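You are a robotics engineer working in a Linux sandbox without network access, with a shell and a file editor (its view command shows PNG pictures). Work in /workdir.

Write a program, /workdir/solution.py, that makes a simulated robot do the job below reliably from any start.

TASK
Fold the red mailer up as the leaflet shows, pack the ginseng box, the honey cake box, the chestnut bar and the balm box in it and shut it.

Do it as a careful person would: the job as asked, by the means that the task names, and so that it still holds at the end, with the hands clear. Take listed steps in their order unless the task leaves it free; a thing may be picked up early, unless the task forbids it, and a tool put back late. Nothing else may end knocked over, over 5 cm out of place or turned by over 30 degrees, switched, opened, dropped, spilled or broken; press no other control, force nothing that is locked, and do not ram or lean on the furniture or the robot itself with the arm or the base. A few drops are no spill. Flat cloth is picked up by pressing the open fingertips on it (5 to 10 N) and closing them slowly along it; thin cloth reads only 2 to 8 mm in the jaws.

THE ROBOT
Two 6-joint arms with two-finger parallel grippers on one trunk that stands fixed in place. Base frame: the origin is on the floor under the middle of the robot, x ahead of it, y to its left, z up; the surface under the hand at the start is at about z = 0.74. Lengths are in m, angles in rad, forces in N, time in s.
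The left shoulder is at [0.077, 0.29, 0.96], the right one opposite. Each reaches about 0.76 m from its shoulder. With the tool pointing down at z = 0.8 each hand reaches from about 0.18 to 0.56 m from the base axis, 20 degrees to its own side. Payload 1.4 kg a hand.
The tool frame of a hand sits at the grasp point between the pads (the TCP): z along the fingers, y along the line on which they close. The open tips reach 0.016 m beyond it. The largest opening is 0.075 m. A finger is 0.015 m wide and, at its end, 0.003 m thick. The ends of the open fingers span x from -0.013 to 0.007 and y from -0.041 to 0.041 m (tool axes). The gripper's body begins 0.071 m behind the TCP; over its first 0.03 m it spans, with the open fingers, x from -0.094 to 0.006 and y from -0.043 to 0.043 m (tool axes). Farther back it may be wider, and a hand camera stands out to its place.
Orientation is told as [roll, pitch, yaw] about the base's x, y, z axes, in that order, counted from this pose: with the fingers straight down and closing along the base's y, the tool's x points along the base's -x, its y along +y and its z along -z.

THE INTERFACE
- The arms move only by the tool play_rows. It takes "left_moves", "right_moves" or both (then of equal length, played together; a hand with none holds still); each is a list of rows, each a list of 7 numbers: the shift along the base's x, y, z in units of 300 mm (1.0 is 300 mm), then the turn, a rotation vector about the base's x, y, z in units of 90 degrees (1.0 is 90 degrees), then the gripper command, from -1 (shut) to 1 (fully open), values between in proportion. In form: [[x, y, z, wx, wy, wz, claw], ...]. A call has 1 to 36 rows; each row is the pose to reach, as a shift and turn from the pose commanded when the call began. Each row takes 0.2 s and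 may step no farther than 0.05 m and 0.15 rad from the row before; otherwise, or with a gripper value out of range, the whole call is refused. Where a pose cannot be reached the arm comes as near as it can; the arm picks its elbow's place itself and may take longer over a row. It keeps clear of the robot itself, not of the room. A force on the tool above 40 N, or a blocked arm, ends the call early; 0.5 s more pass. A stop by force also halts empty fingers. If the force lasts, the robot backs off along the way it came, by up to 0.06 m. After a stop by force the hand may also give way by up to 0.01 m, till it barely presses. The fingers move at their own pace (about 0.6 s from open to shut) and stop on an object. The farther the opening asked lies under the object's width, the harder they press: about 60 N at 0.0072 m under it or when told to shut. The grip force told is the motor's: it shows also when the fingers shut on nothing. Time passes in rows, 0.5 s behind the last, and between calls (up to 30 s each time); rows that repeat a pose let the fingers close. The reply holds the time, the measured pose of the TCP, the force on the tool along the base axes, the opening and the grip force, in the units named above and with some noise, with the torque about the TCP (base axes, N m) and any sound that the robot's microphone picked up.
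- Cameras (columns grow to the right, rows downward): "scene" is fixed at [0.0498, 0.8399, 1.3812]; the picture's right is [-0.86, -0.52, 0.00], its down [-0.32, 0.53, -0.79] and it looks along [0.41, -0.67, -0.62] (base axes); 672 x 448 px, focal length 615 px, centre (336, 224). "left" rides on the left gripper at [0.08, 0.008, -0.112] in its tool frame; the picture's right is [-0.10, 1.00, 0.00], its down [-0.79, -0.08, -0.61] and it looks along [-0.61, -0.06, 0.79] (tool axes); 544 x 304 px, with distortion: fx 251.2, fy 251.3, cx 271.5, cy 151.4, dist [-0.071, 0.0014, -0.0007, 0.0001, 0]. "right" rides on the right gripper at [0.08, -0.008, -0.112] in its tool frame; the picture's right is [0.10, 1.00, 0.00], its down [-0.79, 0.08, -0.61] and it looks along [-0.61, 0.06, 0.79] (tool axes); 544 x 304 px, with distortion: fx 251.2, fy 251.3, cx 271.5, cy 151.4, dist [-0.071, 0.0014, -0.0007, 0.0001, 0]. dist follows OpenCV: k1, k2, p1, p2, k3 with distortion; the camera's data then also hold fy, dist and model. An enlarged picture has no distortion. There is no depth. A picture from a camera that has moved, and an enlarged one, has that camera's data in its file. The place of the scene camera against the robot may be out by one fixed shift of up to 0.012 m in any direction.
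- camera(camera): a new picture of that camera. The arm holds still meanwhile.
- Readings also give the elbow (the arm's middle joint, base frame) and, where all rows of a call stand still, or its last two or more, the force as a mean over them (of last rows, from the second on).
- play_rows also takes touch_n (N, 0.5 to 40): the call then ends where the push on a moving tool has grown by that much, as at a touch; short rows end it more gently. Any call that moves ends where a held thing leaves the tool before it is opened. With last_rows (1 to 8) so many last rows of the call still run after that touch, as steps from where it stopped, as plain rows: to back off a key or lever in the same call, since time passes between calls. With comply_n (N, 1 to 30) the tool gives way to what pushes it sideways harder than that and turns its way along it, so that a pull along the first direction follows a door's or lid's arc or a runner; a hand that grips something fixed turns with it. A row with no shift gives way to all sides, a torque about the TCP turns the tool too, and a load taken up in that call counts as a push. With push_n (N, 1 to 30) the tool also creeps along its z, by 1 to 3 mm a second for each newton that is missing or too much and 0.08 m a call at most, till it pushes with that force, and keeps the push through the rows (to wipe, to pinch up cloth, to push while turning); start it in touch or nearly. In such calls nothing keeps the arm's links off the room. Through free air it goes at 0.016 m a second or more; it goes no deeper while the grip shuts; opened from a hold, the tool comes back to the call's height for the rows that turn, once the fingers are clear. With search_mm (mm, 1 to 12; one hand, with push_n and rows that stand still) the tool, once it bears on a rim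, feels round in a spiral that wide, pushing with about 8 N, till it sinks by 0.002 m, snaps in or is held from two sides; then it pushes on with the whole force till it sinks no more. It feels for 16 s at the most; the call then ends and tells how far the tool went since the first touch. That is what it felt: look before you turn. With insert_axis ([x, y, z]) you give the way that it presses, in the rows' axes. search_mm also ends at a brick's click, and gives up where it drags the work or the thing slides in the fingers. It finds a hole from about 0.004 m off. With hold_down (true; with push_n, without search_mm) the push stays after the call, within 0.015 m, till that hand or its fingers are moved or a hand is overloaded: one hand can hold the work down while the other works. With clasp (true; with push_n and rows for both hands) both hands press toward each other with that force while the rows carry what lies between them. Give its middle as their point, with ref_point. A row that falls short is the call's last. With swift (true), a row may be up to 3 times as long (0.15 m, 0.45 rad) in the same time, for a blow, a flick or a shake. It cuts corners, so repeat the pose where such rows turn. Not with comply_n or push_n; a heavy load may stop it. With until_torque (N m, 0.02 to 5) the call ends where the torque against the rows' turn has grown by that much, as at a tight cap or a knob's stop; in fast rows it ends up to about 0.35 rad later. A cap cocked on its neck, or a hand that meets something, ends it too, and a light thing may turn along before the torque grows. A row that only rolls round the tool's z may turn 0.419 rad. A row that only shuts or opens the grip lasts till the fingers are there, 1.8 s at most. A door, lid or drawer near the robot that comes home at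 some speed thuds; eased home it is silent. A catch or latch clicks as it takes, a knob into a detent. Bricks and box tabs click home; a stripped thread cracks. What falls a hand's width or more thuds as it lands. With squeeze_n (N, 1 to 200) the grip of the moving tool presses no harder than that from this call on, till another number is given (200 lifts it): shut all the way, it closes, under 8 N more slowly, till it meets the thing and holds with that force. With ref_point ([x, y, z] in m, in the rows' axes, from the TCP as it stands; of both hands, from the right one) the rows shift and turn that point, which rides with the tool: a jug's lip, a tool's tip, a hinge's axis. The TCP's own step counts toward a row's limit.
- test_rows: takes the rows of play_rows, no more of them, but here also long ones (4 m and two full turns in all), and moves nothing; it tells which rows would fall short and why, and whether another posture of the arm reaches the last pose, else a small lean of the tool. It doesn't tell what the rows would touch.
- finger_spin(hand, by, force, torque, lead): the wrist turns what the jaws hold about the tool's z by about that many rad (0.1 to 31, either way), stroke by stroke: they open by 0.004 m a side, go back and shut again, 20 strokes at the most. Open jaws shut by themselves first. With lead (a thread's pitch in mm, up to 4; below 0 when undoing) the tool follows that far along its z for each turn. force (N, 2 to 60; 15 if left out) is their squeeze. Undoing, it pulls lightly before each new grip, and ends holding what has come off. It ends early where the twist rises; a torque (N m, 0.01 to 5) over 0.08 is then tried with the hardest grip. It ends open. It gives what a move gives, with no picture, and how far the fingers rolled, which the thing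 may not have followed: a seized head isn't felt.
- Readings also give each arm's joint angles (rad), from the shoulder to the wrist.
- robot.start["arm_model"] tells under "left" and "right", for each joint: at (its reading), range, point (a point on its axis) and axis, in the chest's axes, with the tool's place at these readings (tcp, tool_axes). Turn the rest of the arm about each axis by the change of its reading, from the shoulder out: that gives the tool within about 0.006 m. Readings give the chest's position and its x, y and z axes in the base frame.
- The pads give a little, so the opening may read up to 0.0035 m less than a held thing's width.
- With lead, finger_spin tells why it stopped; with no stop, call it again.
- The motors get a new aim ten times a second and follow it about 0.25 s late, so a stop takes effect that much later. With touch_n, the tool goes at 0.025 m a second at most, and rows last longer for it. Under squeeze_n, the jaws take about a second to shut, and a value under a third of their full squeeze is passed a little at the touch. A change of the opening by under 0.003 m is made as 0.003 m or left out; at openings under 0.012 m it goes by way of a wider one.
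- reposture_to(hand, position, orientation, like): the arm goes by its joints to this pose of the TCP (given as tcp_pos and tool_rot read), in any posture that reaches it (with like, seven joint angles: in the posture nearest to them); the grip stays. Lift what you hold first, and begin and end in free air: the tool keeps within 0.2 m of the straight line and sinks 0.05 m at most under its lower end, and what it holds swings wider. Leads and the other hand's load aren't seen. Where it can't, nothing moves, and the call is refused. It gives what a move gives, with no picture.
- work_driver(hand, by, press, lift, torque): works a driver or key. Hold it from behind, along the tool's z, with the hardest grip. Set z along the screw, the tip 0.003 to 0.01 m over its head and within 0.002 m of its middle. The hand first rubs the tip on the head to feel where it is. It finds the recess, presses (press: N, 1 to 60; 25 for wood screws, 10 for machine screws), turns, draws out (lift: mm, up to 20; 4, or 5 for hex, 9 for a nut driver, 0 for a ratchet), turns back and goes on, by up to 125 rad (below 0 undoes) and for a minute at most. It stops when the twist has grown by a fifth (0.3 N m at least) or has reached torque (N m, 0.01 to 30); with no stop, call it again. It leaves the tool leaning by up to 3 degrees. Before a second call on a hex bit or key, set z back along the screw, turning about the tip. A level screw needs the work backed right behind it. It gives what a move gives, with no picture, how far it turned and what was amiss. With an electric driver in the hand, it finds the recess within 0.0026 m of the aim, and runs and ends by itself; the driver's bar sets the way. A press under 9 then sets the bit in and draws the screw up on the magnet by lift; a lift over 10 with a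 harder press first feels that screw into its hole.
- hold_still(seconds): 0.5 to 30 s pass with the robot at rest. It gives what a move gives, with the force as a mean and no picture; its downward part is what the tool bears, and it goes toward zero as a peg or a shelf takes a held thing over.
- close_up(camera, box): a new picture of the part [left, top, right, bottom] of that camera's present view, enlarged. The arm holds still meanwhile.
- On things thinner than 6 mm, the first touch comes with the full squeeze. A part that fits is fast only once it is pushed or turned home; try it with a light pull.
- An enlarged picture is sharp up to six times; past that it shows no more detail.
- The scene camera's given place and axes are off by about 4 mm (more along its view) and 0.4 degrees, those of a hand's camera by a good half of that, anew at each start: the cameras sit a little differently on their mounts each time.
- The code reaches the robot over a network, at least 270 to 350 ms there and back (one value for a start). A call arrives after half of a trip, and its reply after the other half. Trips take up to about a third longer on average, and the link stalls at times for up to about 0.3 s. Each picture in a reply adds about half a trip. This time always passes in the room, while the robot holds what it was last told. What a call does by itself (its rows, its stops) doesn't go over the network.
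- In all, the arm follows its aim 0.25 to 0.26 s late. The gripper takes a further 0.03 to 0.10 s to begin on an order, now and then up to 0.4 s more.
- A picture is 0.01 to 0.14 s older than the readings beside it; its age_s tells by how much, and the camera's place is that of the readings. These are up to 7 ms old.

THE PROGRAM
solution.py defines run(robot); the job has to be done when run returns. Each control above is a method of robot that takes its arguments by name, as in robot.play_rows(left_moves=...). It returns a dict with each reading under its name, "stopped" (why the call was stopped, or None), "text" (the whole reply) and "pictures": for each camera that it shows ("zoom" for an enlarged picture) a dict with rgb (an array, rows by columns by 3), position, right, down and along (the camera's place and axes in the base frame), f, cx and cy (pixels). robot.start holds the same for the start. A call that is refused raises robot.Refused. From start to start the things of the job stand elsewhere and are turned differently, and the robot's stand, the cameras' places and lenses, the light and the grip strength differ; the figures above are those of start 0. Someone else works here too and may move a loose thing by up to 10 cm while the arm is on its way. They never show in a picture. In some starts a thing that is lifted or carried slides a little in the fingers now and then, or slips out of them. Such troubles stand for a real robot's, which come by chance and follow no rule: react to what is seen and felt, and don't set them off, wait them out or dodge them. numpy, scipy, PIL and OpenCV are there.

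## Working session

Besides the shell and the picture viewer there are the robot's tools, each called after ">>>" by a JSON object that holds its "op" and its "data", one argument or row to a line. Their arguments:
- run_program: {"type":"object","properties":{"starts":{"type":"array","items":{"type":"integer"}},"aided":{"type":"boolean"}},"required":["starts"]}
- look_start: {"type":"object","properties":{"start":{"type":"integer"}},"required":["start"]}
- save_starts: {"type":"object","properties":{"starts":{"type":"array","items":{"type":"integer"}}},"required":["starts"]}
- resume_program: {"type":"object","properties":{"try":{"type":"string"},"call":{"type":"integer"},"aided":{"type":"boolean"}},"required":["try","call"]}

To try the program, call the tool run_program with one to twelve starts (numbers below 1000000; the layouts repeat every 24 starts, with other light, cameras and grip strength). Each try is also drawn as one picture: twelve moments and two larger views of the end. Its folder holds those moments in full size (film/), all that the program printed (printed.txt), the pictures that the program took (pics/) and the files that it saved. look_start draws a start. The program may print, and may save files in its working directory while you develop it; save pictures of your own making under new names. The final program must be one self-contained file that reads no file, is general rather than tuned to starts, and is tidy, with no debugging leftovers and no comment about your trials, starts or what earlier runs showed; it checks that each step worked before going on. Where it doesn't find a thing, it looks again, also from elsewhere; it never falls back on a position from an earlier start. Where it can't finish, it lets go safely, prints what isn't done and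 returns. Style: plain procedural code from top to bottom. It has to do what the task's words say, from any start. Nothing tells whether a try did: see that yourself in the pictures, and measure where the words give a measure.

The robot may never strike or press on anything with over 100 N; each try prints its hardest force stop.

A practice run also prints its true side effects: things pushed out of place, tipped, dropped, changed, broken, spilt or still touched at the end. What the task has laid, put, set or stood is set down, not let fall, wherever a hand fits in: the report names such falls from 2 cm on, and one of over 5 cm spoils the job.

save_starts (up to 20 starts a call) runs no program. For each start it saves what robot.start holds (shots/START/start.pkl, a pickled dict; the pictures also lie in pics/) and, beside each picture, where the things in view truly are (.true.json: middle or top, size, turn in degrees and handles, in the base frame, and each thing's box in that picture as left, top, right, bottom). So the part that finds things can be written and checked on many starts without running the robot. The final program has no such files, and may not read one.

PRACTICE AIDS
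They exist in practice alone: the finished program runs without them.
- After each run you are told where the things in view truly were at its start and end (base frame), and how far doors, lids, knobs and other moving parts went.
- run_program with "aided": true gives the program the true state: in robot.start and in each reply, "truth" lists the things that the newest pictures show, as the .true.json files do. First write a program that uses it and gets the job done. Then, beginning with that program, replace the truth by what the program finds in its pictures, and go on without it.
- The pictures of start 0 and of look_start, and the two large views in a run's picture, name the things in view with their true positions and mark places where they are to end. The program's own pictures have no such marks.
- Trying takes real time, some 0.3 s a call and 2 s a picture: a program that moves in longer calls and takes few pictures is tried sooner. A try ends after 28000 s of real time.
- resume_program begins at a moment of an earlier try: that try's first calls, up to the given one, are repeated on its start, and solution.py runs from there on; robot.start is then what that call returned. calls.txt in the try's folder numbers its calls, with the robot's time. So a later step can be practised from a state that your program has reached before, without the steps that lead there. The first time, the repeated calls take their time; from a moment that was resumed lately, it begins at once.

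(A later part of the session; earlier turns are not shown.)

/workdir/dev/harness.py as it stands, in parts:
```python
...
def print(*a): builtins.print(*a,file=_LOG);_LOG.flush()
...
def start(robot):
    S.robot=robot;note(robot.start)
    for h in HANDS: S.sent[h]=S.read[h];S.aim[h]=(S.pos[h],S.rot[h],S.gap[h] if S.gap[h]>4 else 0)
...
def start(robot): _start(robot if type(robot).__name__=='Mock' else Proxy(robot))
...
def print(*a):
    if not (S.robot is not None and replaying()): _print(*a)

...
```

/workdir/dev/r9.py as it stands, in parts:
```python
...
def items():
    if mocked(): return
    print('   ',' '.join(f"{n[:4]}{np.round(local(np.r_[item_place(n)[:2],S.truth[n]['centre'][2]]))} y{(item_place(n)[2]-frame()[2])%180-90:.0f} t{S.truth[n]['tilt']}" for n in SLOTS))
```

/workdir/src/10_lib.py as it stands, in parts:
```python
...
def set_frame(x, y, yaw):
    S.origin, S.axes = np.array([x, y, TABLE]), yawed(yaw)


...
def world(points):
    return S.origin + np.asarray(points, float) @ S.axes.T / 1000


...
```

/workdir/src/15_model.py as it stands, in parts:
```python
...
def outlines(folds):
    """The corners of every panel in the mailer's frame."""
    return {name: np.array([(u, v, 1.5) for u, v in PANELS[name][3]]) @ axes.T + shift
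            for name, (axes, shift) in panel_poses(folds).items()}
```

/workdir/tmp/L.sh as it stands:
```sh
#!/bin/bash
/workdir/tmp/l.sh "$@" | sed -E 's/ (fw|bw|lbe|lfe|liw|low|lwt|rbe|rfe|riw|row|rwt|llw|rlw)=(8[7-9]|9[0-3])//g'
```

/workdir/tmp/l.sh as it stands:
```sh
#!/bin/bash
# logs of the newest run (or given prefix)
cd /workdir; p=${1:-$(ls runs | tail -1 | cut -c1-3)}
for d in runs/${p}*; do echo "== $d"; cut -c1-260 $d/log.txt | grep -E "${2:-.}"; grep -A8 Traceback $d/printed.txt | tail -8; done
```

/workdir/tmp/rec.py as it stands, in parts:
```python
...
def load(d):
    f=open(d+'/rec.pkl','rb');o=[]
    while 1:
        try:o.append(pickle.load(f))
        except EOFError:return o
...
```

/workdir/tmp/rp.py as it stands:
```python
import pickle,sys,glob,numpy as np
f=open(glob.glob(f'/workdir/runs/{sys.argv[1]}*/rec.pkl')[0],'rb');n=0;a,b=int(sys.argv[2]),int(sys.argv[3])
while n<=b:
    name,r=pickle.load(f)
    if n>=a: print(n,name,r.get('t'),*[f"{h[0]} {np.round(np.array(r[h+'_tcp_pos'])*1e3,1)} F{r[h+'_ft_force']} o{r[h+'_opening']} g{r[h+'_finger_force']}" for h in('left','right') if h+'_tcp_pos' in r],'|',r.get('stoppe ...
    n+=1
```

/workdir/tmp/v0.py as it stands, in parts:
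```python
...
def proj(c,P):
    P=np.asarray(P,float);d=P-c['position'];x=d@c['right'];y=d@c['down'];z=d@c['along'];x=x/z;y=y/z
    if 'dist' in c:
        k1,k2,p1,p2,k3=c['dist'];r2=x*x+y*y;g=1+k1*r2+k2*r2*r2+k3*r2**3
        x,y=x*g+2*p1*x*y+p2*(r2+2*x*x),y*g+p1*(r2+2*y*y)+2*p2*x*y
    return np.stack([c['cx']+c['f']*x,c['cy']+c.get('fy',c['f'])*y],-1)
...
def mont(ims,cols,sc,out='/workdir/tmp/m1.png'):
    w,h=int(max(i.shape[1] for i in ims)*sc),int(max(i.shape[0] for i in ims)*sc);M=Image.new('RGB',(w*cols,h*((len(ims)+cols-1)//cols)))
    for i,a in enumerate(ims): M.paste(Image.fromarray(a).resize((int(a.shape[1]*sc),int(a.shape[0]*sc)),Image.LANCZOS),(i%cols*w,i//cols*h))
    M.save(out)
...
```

>>> {"op": "resume_program", "data": {
  "try": "runs/049_start9",
  "call": 264,
  "aided": true
}}

```text
start 9: the program ran to its end; ended at 789 s after 97 calls; force stops 0; side effects: none; picture: runs/053_start9/film.png
truly, at the start (base frame, m): red mailer middle [0.415, -0.005, 0.741], turned -101.0 degrees; ginseng box middle [0.297, 0.29, 0.749], turned 129.0 degrees; red mailer inside top [0.419, -0.006, 0.743], turned -101.0 degrees; honey cake box middle [0.5, 0.316, 0.749], turned 163.0 degrees; chestnut bar middle [0.397, -0.38, 0.748], turned -159.0 degrees; balm box middle [0.519, -0.28, 0.749], turned -86.0 degrees; red mailer left front ear middle [0.345, 0.145, 0.741], turned to -0.0 degrees (shut 90.0, open 0.0); red mailer left wall top middle [0.448, 0.166, 0.741], turned to 0.0 degrees (shut 90.0, open 0.0); red mailer left outer wall middle [0.441, 0.132, 0.741], turned to 0.0 degrees (shut 90.0, open 0.0); red mailer left inner wall middle [0.454, 0.2, 0.741], turned to 0.0 degrees (shut 90.0, open 0.0); red mailer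 right front ear middle [0.295, -0.12, 0.741], turned to -0.0 degrees (shut 90.0, open 0.0); red mailer right wall top middle [0.382, -0.177, 0.741], turned to 0.0 degrees (shut 90.0, open 0.0); red mailer right outer wall middle [0.389, -0.143, 0.741], turned to 0.0 degrees (shut 90.0, open 0.0); red mailer right inner wall middle [0.376, -0.211, 0.741], turned to 0.0 degrees (shut 90.0, open 0.0); red mailer front wall middle [0.319, 0.013, 0.741], turned to 0.0 degrees (shut 90.0, open 0.0); red mailer left back ear middle [0.535, 0.109, 0.741], turned to 0.0 degrees (shut 90.0, open 0.0)
truly, at the end (base frame, m): ginseng box middle [0.3, 0.245, 0.749], turned 127.0 degrees; honey cake box middle [0.5, 0.316, 0.749], turned 163.0 degrees; chestnut bar middle [0.397, -0.38, 0.748], turned -159.0 degrees; balm box middle [0.519, -0.28, 0.749], turned -86.0 degrees; red mailer right wall top middle [0.377, -0.114, 0.805], turned to 89.5 degrees (shut 90.0, open 0.0); red mailer left wall top middle [0.413, 0.093, 0.805], turned to 90.4 degrees (shut 90.0, open 0.0); red mailer right outer wall middle [0.376, -0.118, 0.773], turned to 89.6 degrees (shut 90.0, open 0.0); red mailer left outer wall middle [0.414, 0.096, 0.773], turned to 89.6 degrees (shut 90.0, open 0.0); red mailer left lid wing middle [0.412, 0.085, 0.779], turned to 89.1 degrees (shut 90.0, open 0.0); red mailer right inner wall middle [0.378, -0.11, 0.774], turned to 89.8 degrees (shut 90.0, open 0.0); red mailer right lid wing middle [0.378, -0.106, 0.779], turned to 90.0 degrees (shut 90.0, open 0.0); red mailer left inner wall middle [0.413, 0.089, 0.773], turned to 89.0 degrees (shut 90.0, open 0.0); red mailer front wall middle [0.329, 0.001, 0.773], turned to 89.3 degrees (shut 90.0, open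 0.0); red mailer tuck flap middle [0.332, 0.0, 0.772], turned to 88.6 degrees (shut 90.0, open 0.0); red mailer lid middle [0.395, -0.011, 0.802], turned to 91.0 degrees (shut 90.0, open 0.0); green lead middle [0.397, -0.675, 0.743]
truly, parts that move: red mailer left front ear turns from 90 (shut) to 0 (open) degrees: -0 at the start, -0 to -0 on the way, -0 at the end; red mailer left wall top turns from 90 (shut) to 0 (open) degrees: 0 at the start, 0 to 90.8 on the way, 90.4 at the end; red mailer left outer wall turns from 90 (shut) to 0 (open) degrees: 0 at the start, 0 to 89.6 on the way, 89.6 at the end; red mailer left inner wall turns from 90 (shut) to 0 (open) degrees: 0 at the start, 0 to 89 on the way, 89 at the end; red mailer right front ear turns from 90 (shut) to 0 (open) degrees: -0 at the start, -0 to 89.6 on the way, 89.6 at the end; red mailer right wall top turns from 90 (shut) to 0 (open) degrees: 0 at the start, 0 to 90 on the way, 89.5 at the end; red mailer right outer wall turns from 90 (shut) to 0 (open) degrees: 0 at the start, 0 to 89.6 on the way, 89.6 at the end; red mailer right inner wall turns from 90 (shut) to 0 (open) degrees: 0 at the start, 0 to 89.8 on the way, 89.8 at the end
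```

```bash
cd /workdir; tmp/L.sh | cut -c1-200 | tail -42
```

```text
held #282 r[ 61 54 119] lag[-3 1 4] F[ 0.6 -0.7 0.3] l=-4 rlw=152 |M[-1.  0.  1.] 2
rest #283 r[120 32 123] lag[ 1 -0 -0] F[-0.1 -1.2 0.6] |M[-1.  0.  2.] 2
look #287 err [ 0.5  0.3 -0.3] sd [0.8 1.1 0.3] [139, 38, 168] lid=-1/-4 right wing=91/90
behind #296 l[-139 100 130] lag[-1 2 2] F[ 1.3 -1.2 0.5] llw=1 |M[ 1. -0.  2.] 0
45 #297 l[-133  45 122] lag[ 1 -7 1] F[-2.1 2.9 -0.5] llw=20 |M[ 0. -2.  3.] 0 tilt2
120 #298 l[-98 43 124] lag[15 -8 -1] F[-2.7 3.1 -0.6] l=9 |M[ 1. -1.  3.] 0 tilt2
wing #301 l[-59 52 118] lag[3 4 5] F[-1.4 -3  0.9] llw=149 l=-4 |M[3. 2. 1.] -2
held #302 l[-59 52 119] lag[3 3 4] F[-1.6 -1.2 0.5] llw=149 l=-4 |M[3. 2. 1.] -2
rest #303 l[-122  31 124] lag[ 2 0 -1] F[ 0 -0.1 0.7] |M[3. 2. 2.] -2
look #307 err [-0.2  0.8  0.6] sd [0.7 0.7 0.3] [58, 165, 42] lid=-1/-4 left wing=91/88
pinched #310 l[-57 67 219] lag[-1 -0 -1] F[-0.3 1.2 0.9] o2.5 g28 T0.04 l=1 |M[-0.  0.  2.] 0
bent #311 l[-56 41 199] lag[-2 2 -0] F[-1.3 -1.6 1.8] o2.5 g28 T-0.01 l=2 tf=76 |M[-0.  0.  1.] 0
let go #314 l[-57 47 212] lag[-1 3 -1] F[-0.6 -0.5 -0.1] o40.3 l=2 tf=43 |M[-0.  0.  2.] 0
look #321 err [ 0.3 -0.1 -0.5] sd [1.  1.  0.4] [142, 107, 214] lid=3/1 flap=39/43 left wing=90/88 right wing=87/90
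(10, 54, 99) #324 l[ 29 52 226] lag[-1 -3 -3] F[-2.5 -0.6 1.2] o74.2 r[37 72 41] lag[1 2 1] F[-0.1 1.5 -0.4] l=8 tf=48 |M[ 1. -4.  2.] -0
(10, 54, 99) #325 l[ 29 49 224] lag[-1 -4 -4] F[1.4 2.2 2.5] o74.2 r[37 72 41] lag[1 2 1] F[-0.3 0.5 -0.8] l=9 tf=49 |M[ 2. -5.  1.] -0
(21, 66, 99) #326 l[ 29 20 199] lag[-1 -3 -4] F[-0.1 0.6 5 ] o74.2 r[37 72 41] lag[1 2 1] F[-0.2 0.1 0.3] l=21 tf=65 |M[ 2. -5.  1.] -0
(31, 78, 20) #327 l[ 29 -12 170] lag[-1 4 -2] F[-1.2 -1.7 3.4] o59.4 r[37 72 41] lag[1 2 1] F[ 0.4 0 -0.6] l=36 tf=64 |M[ 2. -2.  1.] -0
(31, 78, 20) #328 l[ 28 -10 171] lag[ 0 9 -0] F[-1.7 -3.3 3.8] o59.4 r[37 72 41] lag[1 2 1] F[-0.1 1.3 -0.4] l=36 tf=63 |M[ 2. -2.  1.] -0
(31, 78, 20) #329 l[ 28 -7 171] lag[ 0 11 1] F[ 0.1 -2.7 3.2] o59.8 r[37 73 41] lag[1 1 1] F[ 0.1 -0.2 -1.2] l=36 tf=66 |M[ 3. -1.  1.] -0
(38, 90, 8) #330 l[ 28 -19 152] lag[ 0 14 -1] F[ 0.6 -4.2 5.3] o52.6 r[37 75 41] lag[ 1 -1 1] F[-0.2 1.5 -1 ] l=42 tf=74 |M[3. 0. 1.] -0
(43, 102, 2) #331 l[ 27 -26 133] lag[ 1 20 3] F[ 0.5 -4.7 5 ] o47.2 r[37 78 41] lag[ 1 -4 1] F[-0.3 2.4 -0.3] l=51 tf=80 |M[3. 5. 1.] -1
(43, 102, 2) #332 l[ 25 -19 136] lag[ 3 23 3] F[ 0.6 -4.8 4.4] o47.2 r[37 80 40] lag[ 1 -6 2] F[-0.6 2.9 -0.2] l=49 tf=85 |M[3. 8. 2.] -2
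(43, 102, 2) #333 l[ 25 -15 135] lag[ 3 24 5] F[-0.8 -6.1 4.1] o47.2 r[37 81 40] lag[ 1 -7 2] F[ 0.1 2.7 -0.3] l=48 tf=94 |M[3. 9. 2.] -2
(48, 112) #334 l[ 25 -13 125] lag[ 3 21 6] F[-1.1 -5.1 4.3] o42.1 r[37 81 40] lag[ 1 -7 2] F[-0  3.3 -0.4] l=52 tf=115 |M[ 3. 10.  2.] -2
(55, 116) #335 l[ 25 -18 109] lag[ 3 19 11] F[ 0 -5.2 2.9] o42.1 r[37 82 40] lag[ 1 -8 2] F[-0.5 3.9 -0.4] l=62 tf=120 |M[ 3. 10.  2.] -2
(55, 116) #336 l[ 25 -17 115] lag[ 3 16 10] F[-0.5 -4.6 2.2] o42.1 r[37 82 40] lag[ 1 -8 2] F[ 0.2 3.5 -1.5] l=59 tf=120 |M[ 3. 11.  2.] -2
(62, 116) #337 l[ 26 -21 104] lag[ 2 14 7] F[-0.7 -4.3 3 ] o41.8 r[37 82 40] lag[ 1 -8 2] F[0.4 3.4 0.3] l=64 tf=119 |M[ 3. 11.  1.] -2
(67, 114) #338 l[ 26 -22 92] lag[ 2 11 7] F[-0.5 -2.5 1.9] o45.4 r[37 82 40] lag[ 1 -8 2] F[0.2 3.4 0 ] l=68 tf=117 |M[ 3. 11.  1.] -2
(71, 111) #339 l[ 26 -23 87] lag[2 8 4] F[-0.3 -2.9 1.9] o49.3 r[37 82 40] lag[ 1 -8 2] F[-0.7 2.6 -0.5] l=68 tf=114 |M[ 3. 10.  1.] -2
(71, 111) #340 l[ 26 -24 85] lag[2 6 4] F[-1.4 -3.8 1.5] o49.3 r[37 82 40] lag[ 1 -8 2] F[0.3 3.5 0.1] l=69 tf=112 |M[ 3. 10.  1.] -2
eased #342 l[ 29 -46 91] lag[ -4 -10 -5] F[-0.4 0.3 2.2] o74.9 r[37 76 40] lag[0 1 0] F[ 0.2 -0.3 0 ] l=66 tf=102 |M[ 4. -1.  1.] -3
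down77 #343 l[ 28 -50 83] lag[ -5 -10 -5] F[ 0.3 -0.4 3.4] o74.9 l=73 tf=101 |M[ 4. -1.  1.] -3
down82 #344 l[ 28 -51 76] lag[-4 -8 -4] F[0.4 1.4 2.7] o74.9 l=78 tf=99 |M[ 4. -1.  1.] -3
down86 #345 l[ 28 -53 69] lag[-4 -7 -4] F[0.2 1.1 3 ] o74.9 l=83 tf=96 |M[ 4. -1.  1.] -3
down90 #346 l[ 28 -53 63] lag[-4 -6 -2] F[-0.5 -0.2 2.7] o74.9 l=89 tf=91 |M[ 4. -1.  1.] -3
pressed #349 l[ 25 -53 58] lag[-7 -9 -6] F[ 0.6 -1.2 7.8] o74.9 l=91 tf=89 |M[ 3. -2.  1.] -3
pressed #351 l[ 24 -54 56] lag[-11 -15 -11] F[-0.2 -0.9 12.3] o74.9 l=91 tf=89 |M[ 3. -2.  1.] -3
pressed #352 l[ 24 -53 56] lag[-11 -15 -11] F[-0.8 -0.5 10.9] o74.9 l=91 tf=89 |M[ 3. -2.  1.] -3
off #354 l[ 21 -54 126] lag[2 1 1] F[-0.2 0.6 -1.3] o74.5 l=91 tf=89 |M[ 3. -2.  1.] -3
look #359 err [-1.   0.8  0.2] sd [1.2 1.3 0.4] [100, 150, 185] lid=87/91
end #361  l=91 tf=89 |M[1. 1. 1.] -0
```

View /workdir/runs/053_start9/film.png

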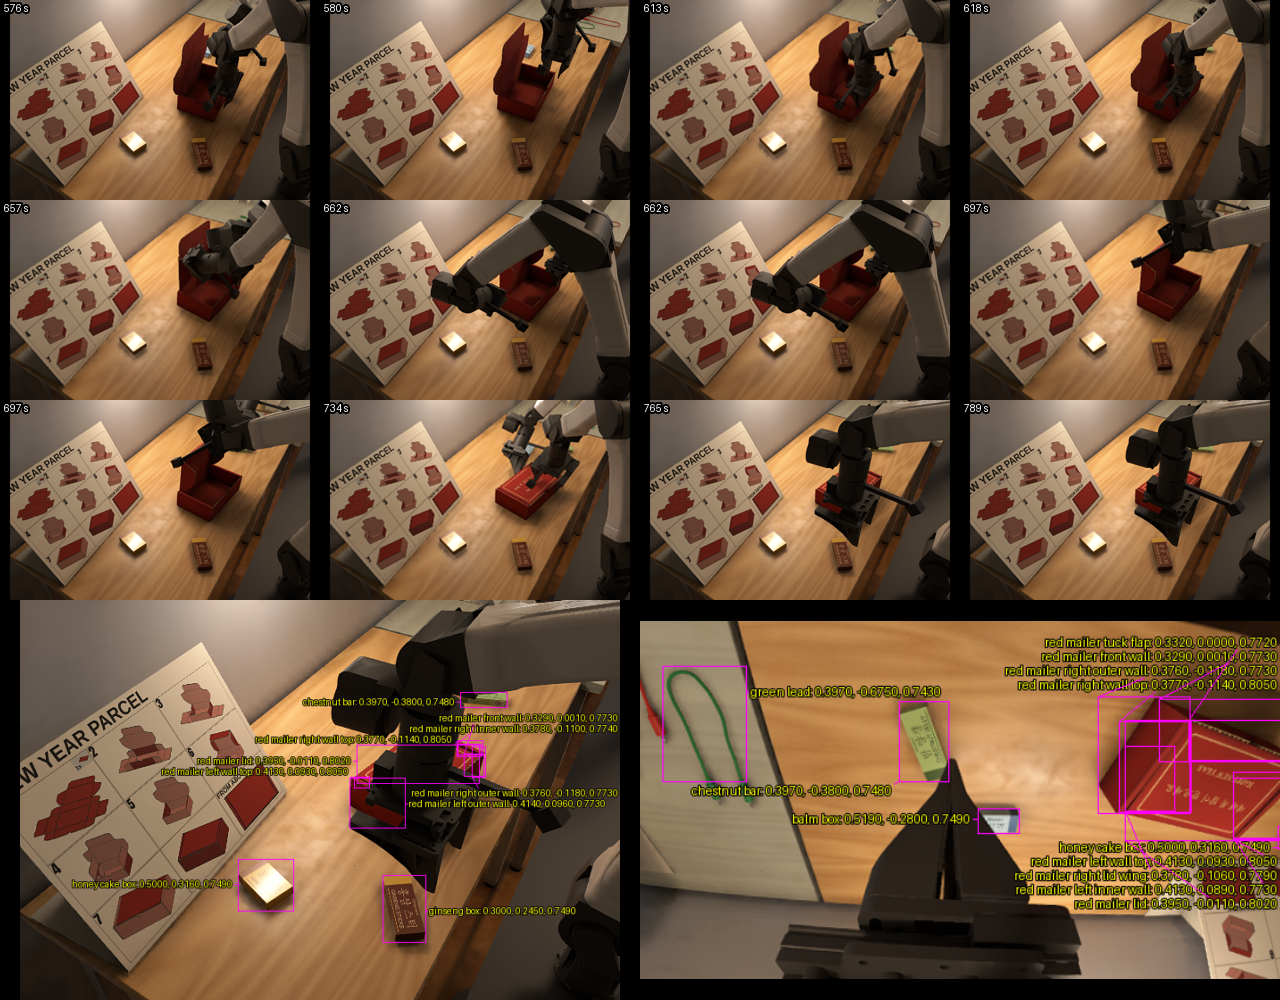

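```bash
cd /workdir
cp -r src tmp/src_053; python3 tmp/rp.py 053 70 92 2>/dev/null | grep -i heard | head; cat tmp/v0.py; ls tmp | head -80; ls shots/0 shots/0/pics; cat shots/1/pics/*scene.true.json | head -c 3000
```

```text
import glob,pickle,json
for f in sorted(glob.glob('/workdir/src/[12]*.py')): exec(open(f).read())
np.set_printoptions(precision=2,suppress=True,linewidth=200)
def proj(c,P):
    P=np.asarray(P,float);d=P-c['position'];x=d@c['right'];y=d@c['down'];z=d@c['along'];x=x/z;y=y/z
    if 'dist' in c:
        k1,k2,p1,p2,k3=c['dist'];r2=x*x+y*y;g=1+k1*r2+k2*r2*r2+k3*r2**3
        x,y=x*g+2*p1*x*y+p2*(r2+2*x*x),y*g+p1*(r2+2*y*y)+2*p2*x*y
    return np.stack([c['cx']+c['f']*x,c['cy']+c.get('fy',c['f'])*y],-1)
def K(run,pat): return [pickle.load(open(f,'rb')) for f in sorted(glob.glob(f'/workdir/runs/{run}/k*{pat}*.pkl'))]
def truth(i,cam='scene'): return {t['name']:t for t in json.load(open(f'/workdir/shots/{i}/pics/000_{cam}.true.json'))['things']}
from PIL import Image
import sys,time
def kview(k):
    note(k['r']);cam={'l':'left','r':'right'}.get(k['tag'][0],'scene') if 'cam' not in k else k['cam'];v=as_view(cam,k['pic']);v['tag']=k['tag'];return v
def draw(v,eye=None,folds={}):
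    im=v['rgb'].copy()
    for n,(f,p,nn) in silhouette(v,eye or eye_of(camera_pose(v)),folds).items():
        for q in p: cv2.circle(im,(int(round(q[0])),int(round(q[1]))),1,(0,255,255),-1)
    return im
def mont(ims,cols,sc,out='/workdir/tmp/m1.png'):
    w,h=int(max(i.shape[1] for i in ims)*sc),int(max(i.shape[0] for i in ims)*sc);M=Image.new('RGB',(w*cols,h*((len(ims)+cols-1)//cols)))
    for i,a in enumerate(ims): M.paste(Image.fromarray(a).resize((int(a.shape[1]*sc),int(a.shape[0]*sc)),Image.LANCZOS),(i%cols*w,i//cols*h))
    M.save(out)
def reset(): S.errors={'left': np.zeros(18), 'right': np.zeros(18), 'scene': np.zeros(6)};S.doubt=None
10_lib_049.py
30_fold_046.py
30_fold_049.py
L.sh
comp.py
fitcoll.py
flat.npy
free.pkl
kv.py
l.sh
leaf.py
log.txt
m1.png
m2.png
m3.png
mont.py
o0.txt
o1
o1.txt
o2
o3
o4
old.py
rec.py
rect.py
replay
rp.py
src_053
state_049_264.pkl
t.py
t10.py
t2.py
t3.py
t4.py
t5.py
t6.py
t7.py
t8.py
t9.py
top.py
ts.py
v0.py
v1.py
v2.py
v3.py
v4.py
v5.py
shots/0:
pics
start.pkl

shots/0/pics:
000_left.json
000_left.png
000_left.true.json
000_right.json
000_right.png
000_right.true.json
000_scene.json
000_scene.png
000_scene.true.json
{"time_s": 0.0, "things": [{"name": "red mailer", "centre": [0.386, -0.005, 0.741], "size": [0.216, 0.133, 0.003], "yaw": -101.0, "tilt": 0, "foot_top_z": [0.74, 0.743], "box": [385, 214, 491, 281]}, {"name": "ginseng box", "centre": [0.338, 0.414, 0.749], "size": [0.105, 0.042, 0.018], "yaw": 51.0, "tilt": 0, "foot_top_z": [0.74, 0.758], "box": [317, 363, 382, 402]}, {"name": "red mailer inside", "top": [0.39, -0.005, 0.743], "size": [0.172, 0.106], "yaw": -101.0}, {"name": "honey cake box", "centre": [0.509, 0.345, 0.749], "size": [0.075, 0.05, 0.018], "yaw": -76.0, "tilt": 0, "foot_top_z": [0.74, 0.758], "box": [279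, 290, 319, 331]}, {"name": "chestnut bar", "centre": [0.357, -0.369, 0.748], "size": [0.1, 0.034, 0.017], "yaw": 150.0, "tilt": 0, "foot_top_z": [0.74, 0.757], "box": [499, 156, 530, 184]}, {"name": "balm box", "centre": [0.644, -0.298, 0.749], "size": [0.085, 0.036, 0.018], "yaw": -138.0, "tilt": 0, "foot_top_z": [0.74, 0.758], "box": [392, 140, 422, 153]}, {"name": "red mailer left front ear", "centre": [0.318, 0.147, 0.741], "handles": [[0.327, 0.17, 0.741]], "moves": "turns", "axis": [0.98, -0.2, 0.0], "pivot": [0.31, 0.118, 0.741], "now": -0.0, "shut_open": [90.0, 0.0], "box": [414, 281, 454, 308]}, {"name": "green lead", "centre": [0.397, -0.575, 0.743], "corners": [[0.479, -0.549, 0.746], [0.331, -0.562, 0.742], [0.336, -0.597, 0.742], [0.479, -0.601, 0.746]], "top_z": 0.746, "box": [497, 122, 530, 143]}, {"name": "red mailer front wall", "centre": [0.29, 0.015, 0.741], "moves": "turns", "axis": [0.2, 0.98, 0.0], "pivot": [0.321, 0.009, 0.741], "now": 0.0, "shut_open": [90.0, 0.0], "box": [431, 235, 513, 297]}, {"name": "red mailer left outer wall", "centre": [0.414, 0.133, 0.741], "moves": "turns", "axis": [0.98, -0.2, 0.0], "pivot": [0.407, 0.102, 0.741], "now": 0.0, "shut_open": [90.0, 0.0], "box": [365, 248, 430, 297]}, {"name": "red mailer left wall top", "centre": [0.42, 0.167, 0.741], "moves": "turns", "axis": [0.98, -0.2, 0.0], "pivot": [0.42, 0.163, 0.741], "now": 0.0, "shut_open": [90.0, 0.0], "box": [364, 262, 409, 297]}, {"name": "red plug", "centre": [0.398, -0.641, 0.746], "size": [0.012, 0.012, 0.052], "yaw": -90.0, "tilt": 90, "foot_top_z": [0.74, 0.752]}, {"name": "red mailer left inner wall", "centre": [0.427, 0.201, 0.741], "handles": [[0.432, 0.223, 0.741]], "moves": "turns", "axis": [0.98, -0.2, 0.0], "pivot": [0.421, 0.17, 0.741], "now": 0.0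, "shut_open": [90.0, 0.0], "box": [344, 263, 407, 312]}, {"name": "red lead", "centre": [0.292, -0.667, 0.743], "corners": [[0.374, -0.641, 0.746], [0.227, -0.649, 0.742], [0.229, -0.69, 0.742], [0.374, -0.693, 0.746]], "top_z": 0.746}, {"name": "green plug", "centre": [0.503, -0.549, 0.746], "size": [0.012, 0.012, 0.052], "yaw": -90.0, "tilt": 90, "foot_top_z": [0.74, 0.752], "box": [482, 124, 498, 130]}, {"name": "green plug", "centre": [0.503, -0.601, 0.746], "size": [0.012, 0.012, 0.052], "yaw": -90.0, "tilt": 90, "foot_top_z": [0.74, 0.752], "box": [488, 117, 5
```

```bash
cd /workdir; cat tmp/top.py; python3 - <<'E'
import json,glob
for i in range(24):
    T={}
    for c in('scene','left','right'):
        for t in json.load(open(f'/workdir/shots/{i}/pics/000_{c}.true.json'))['things']: T.setdefault(t['name'],dict(t,cams=''))['cams']+=c[0] if 'box' in t else ''
    print(i,' '.join(f"{n[:4]}({T[n]['centre'][0]:.2f},{T[n]['centre'][1]:.2f},{T[n]['yaw']:.0f}){T[n]['cams']}" if n in T else n[:4]+'??' for n in('red mailer','ginseng box','honey cake box','chestnut bar','balm box')))
E
```

```text
import pickle,numpy as np,cv2,sys
from PIL import Image,ImageDraw
src=open('dev/base.py').read();exec(src[src.index('def proj'):src.index('S.n=0')])
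ims=[]
res=0.004
xs=np.arange(0.95,0.1,-res);ys=np.arange(0.7,-0.8,-res)
P=np.stack([*np.meshgrid(xs,ys,indexing='ij'),np.full((len(xs),len(ys)),0.74)],-1)
for s in range(24):
    c=pickle.load(open(f'shots/{s}/start.pkl','rb'))['pictures']['scene']
    uv=proj(c,P).astype(np.float32)
    im=cv2.remap(c['rgb'],uv[...,0],uv[...,1],cv2.INTER_LINEAR)
    im=np.clip(im*(130/max(60,im[im.sum(2)>0].mean())),0,255).astype(np.uint8)
    I=Image.fromarray(im);d=ImageDraw.Draw(I)
    f=lambda x,y:((0.7-y)/res,(0.95-x)/res)
    x0=0.39
    d.line([f(x0+v,u) for u,v in ((.165,-.13),(.165,-.066),(.245,-.066),(.245,.066),(.165,.066),(.145,.26),(.09,.316),(-.09,.316),(-.145,.26),(-.165,.066),(-.245,.066),(-.245,-.066),(-.165,-.066),(-.165,-.13),(.165,-.13))],fill=(0,255,255))
    d.text((3,3),str(s),fill=(0,255,0));ims.append(I)
w,h=ims[0].size
M=Image.new('RGB',(w*4,h*6))
for i,I in enumerate(ims): M.paste(I,((i%4)*w,(i//4)*h))
M.save('tmp/m1.png');print(M.size)
0 red (0.44,-0.08,23)slr gins(0.36,0.32,-20)slr hone(0.34,0.45,140)sl ches(0.31,-0.32,8)slr balm(0.47,-0.32,74)slr
1 red (0.39,-0.01,-101)slr gins(0.34,0.41,51)sl hone(0.51,0.34,-76)sl ches(0.36,-0.37,150)slr balm(0.64,-0.30,-138)sl
2 red (0.30,-0.00,-77)slr gins(0.42,0.47,144)slr hone(0.34,0.34,105)slr ches(0.33,-0.36,124)slr balm(0.56,-0.23,-12)slr
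3 red (0.40,0.01,-120)slr gins(0.49,0.32,-164)slr hone(0.33,0.41,158)slr ches(0.46,-0.37,-7)sr balm(0.57,-0.27,-164)slr
4 red (0.44,0.07,-101)slr gins(0.34,0.36,108)slr hone(0.51,0.49,-152)slr ches(0.52,-0.25,-3)lr balm(0.58,-0.35,5)slr
5 red (0.39,0.01,-77)slr gins(0.30,0.41,102)sl hone(0.45,0.34,100)sl ches(0.64,-0.14,173)s balm(0.62,-0.31,162)slr
6 red (0.45,-0.11,-108)slr gins(0.53,0.36,-130)slr hone(0.62,0.18,103)sr ches(0.49,-0.42,160)sr balm(0.65,-0.44,120)sr
7 red (0.37,0.07,-109)slr gins(0.33,0.46,101)slr hone(0.48,0.39,-125)slr ches(0.48,-0.20,-138)lr balm(0.65,-0.20,-88)sl
8 red (0.32,0.04,-99)slr gins(0.41,0.50,3)slr hone(0.46,0.33,115)slr ches(0.42,-0.26,-152)sr balm(0.54,-0.38,41)sr
9 red (0.41,-0.01,-101)slr gins(0.30,0.29,129)slr hone(0.50,0.32,163)slr ches(0.40,-0.38,-159)sr balm(0.52,-0.28,-86)slr
10 red (0.38,-0.14,-61)slr gins(0.34,0.23,100)slr hone(0.45,0.38,-119)slr ches(0.46,-0.45,-48)slr balm(0.26,-0.37,132)sr
11 red (0.36,0.04,-99)slr gins(0.26,0.47,-37)sl hone(0.36,0.36,47)slr ches(0.30,-0.29,62)slr balm(0.41,-0.26,11)slr
12 red (0.32,-0.07,-90)slr gins(0.24,0.28,104)sl hone(0.44,0.29,-36)slr ches(0.36,-0.46,127)slr balm(0.48,-0.44,-108)slr
13 red (0.41,-0.02,-96)slr gins(0.36,0.38,17)slr hone(0.48,0.36,-44)slr ches(0.40,-0.42,-82)slr balm(0.48,-0.37,-136)slr
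14 red (0.37,-0.01,-87)slr gins(0.35,0.32,115)slr hone(0.47,0.35,-3)slr ches(0.42,-0.36,-17)slr balm(0.59,-0.28,-93)slr
15 red (0.43,-0.09,-108)slr gins(0.49,0.28,34)slr hone(0.36,0.44,168)sl ches(0.37,-0.43,-118)sr balm(0.53,-0.42,-53)sr
16 red (0.40,-0.08,-106)slr gins(0.52,0.20,108)slr hone(0.33,0.30,-70)sl ches(0.35,-0.45,134)r balm(0.62,-0.33,-4)slr
17 red (0.43,0.11,-122)slr gins(0.37,0.40,25)slr hone(0.53,0.43,-94)slr ches(0.43,-0.23,101)slr balm(0.63,-0.21,-19)slr
18 red (0.32,-0.14,-85)slr gins(0.32,0.30,167)sl hone(0.44,0.14,179)slr ches(0.56,-0.38,-54)sr balm(0.38,-0.44,13)r
19 red (0.40,0.03,-106)slr gins(0.44,0.35,163)slr hone(0.38,0.48,61)sl ches(0.38,-0.37,-20)r balm(0.57,-0.30,93)sl
20 red (0.41,0.04,-106)slr gins(0.35,0.35,80)slr hone(0.47,0.52,-122)sl ches(0.50,-0.32,132)slr balm(0.28,-0.26,-83)lr
21 red (0.48,-0.20,-114)slr gins(0.43,0.23,92)sl hone(0.43,0.12,77)slr ches(0.30,-0.51,-127)sr balm(0.61,-0.53,-45)sl
22 red (0.39,-0.24,-74)slr gins(0.29,0.12,70)slr hone(0.41,0.07,15)slr ches(0.26,-0.50,-170)sr balm(0.47,-0.55,-112)slr
23 red (0.38,-0.13,-90)slr gins(0.35,0.36,90)sl hone(0.35,0.20,-59)sl ches(0.26,-0.46,177)s balm(0.57,-0.40,-15)slr
```

```bash
cd /workdir; cat > tmp/top2.py <<'E'
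exec(open('tmp/v0.py').read())
from PIL import ImageDraw
res=0.003
xs=np.arange(0.90,0.10,-res);ys=np.arange(0.72,-0.78,-res)
P=np.stack([*np.meshgrid(xs,ys,indexing='ij'),np.full((len(xs),len(ys)),0.74)],-1)
ims=[]
for s in map(int,sys.argv[1:]):
    pics=pickle.load(open(f'shots/{s}/start.pkl','rb'))['pictures'];c=pics['scene']
    uv=proj(c,P).astype(np.float32)
    im=cv2.remap(c['rgb'],uv[...,0],uv[...,1],cv2.INTER_LINEAR)
    im=np.clip(im*(120/max(60,im[im.sum(2)>0].mean())),0,255).astype(np.uint8)
    I=Image.fromarray(im);d=ImageDraw.Draw(I)
    f=lambda x,y:((0.72-y)/res,(0.90-x)/res)
    set_frame(.42,-.02,-103)
    for n,o in outlines({}).items():
        w=world(o);d.line([f(*p[:2]) for p in np.vstack([w,w[:1]])],fill=(0,255,255))
    d.text((3,3),str(s),fill=(0,255,0));ims.append(np.array(I))
mont(ims,3,1)
E
python3 tmp/top2.py 0 1 2 3 4 5 6 7 8 9 10 11; cp tmp/m1.png tmp/m2.png; python3 tmp/top2.py 12 13 14 15 16 17 18 19 20 21 22 23
```

```text
(no output)
```

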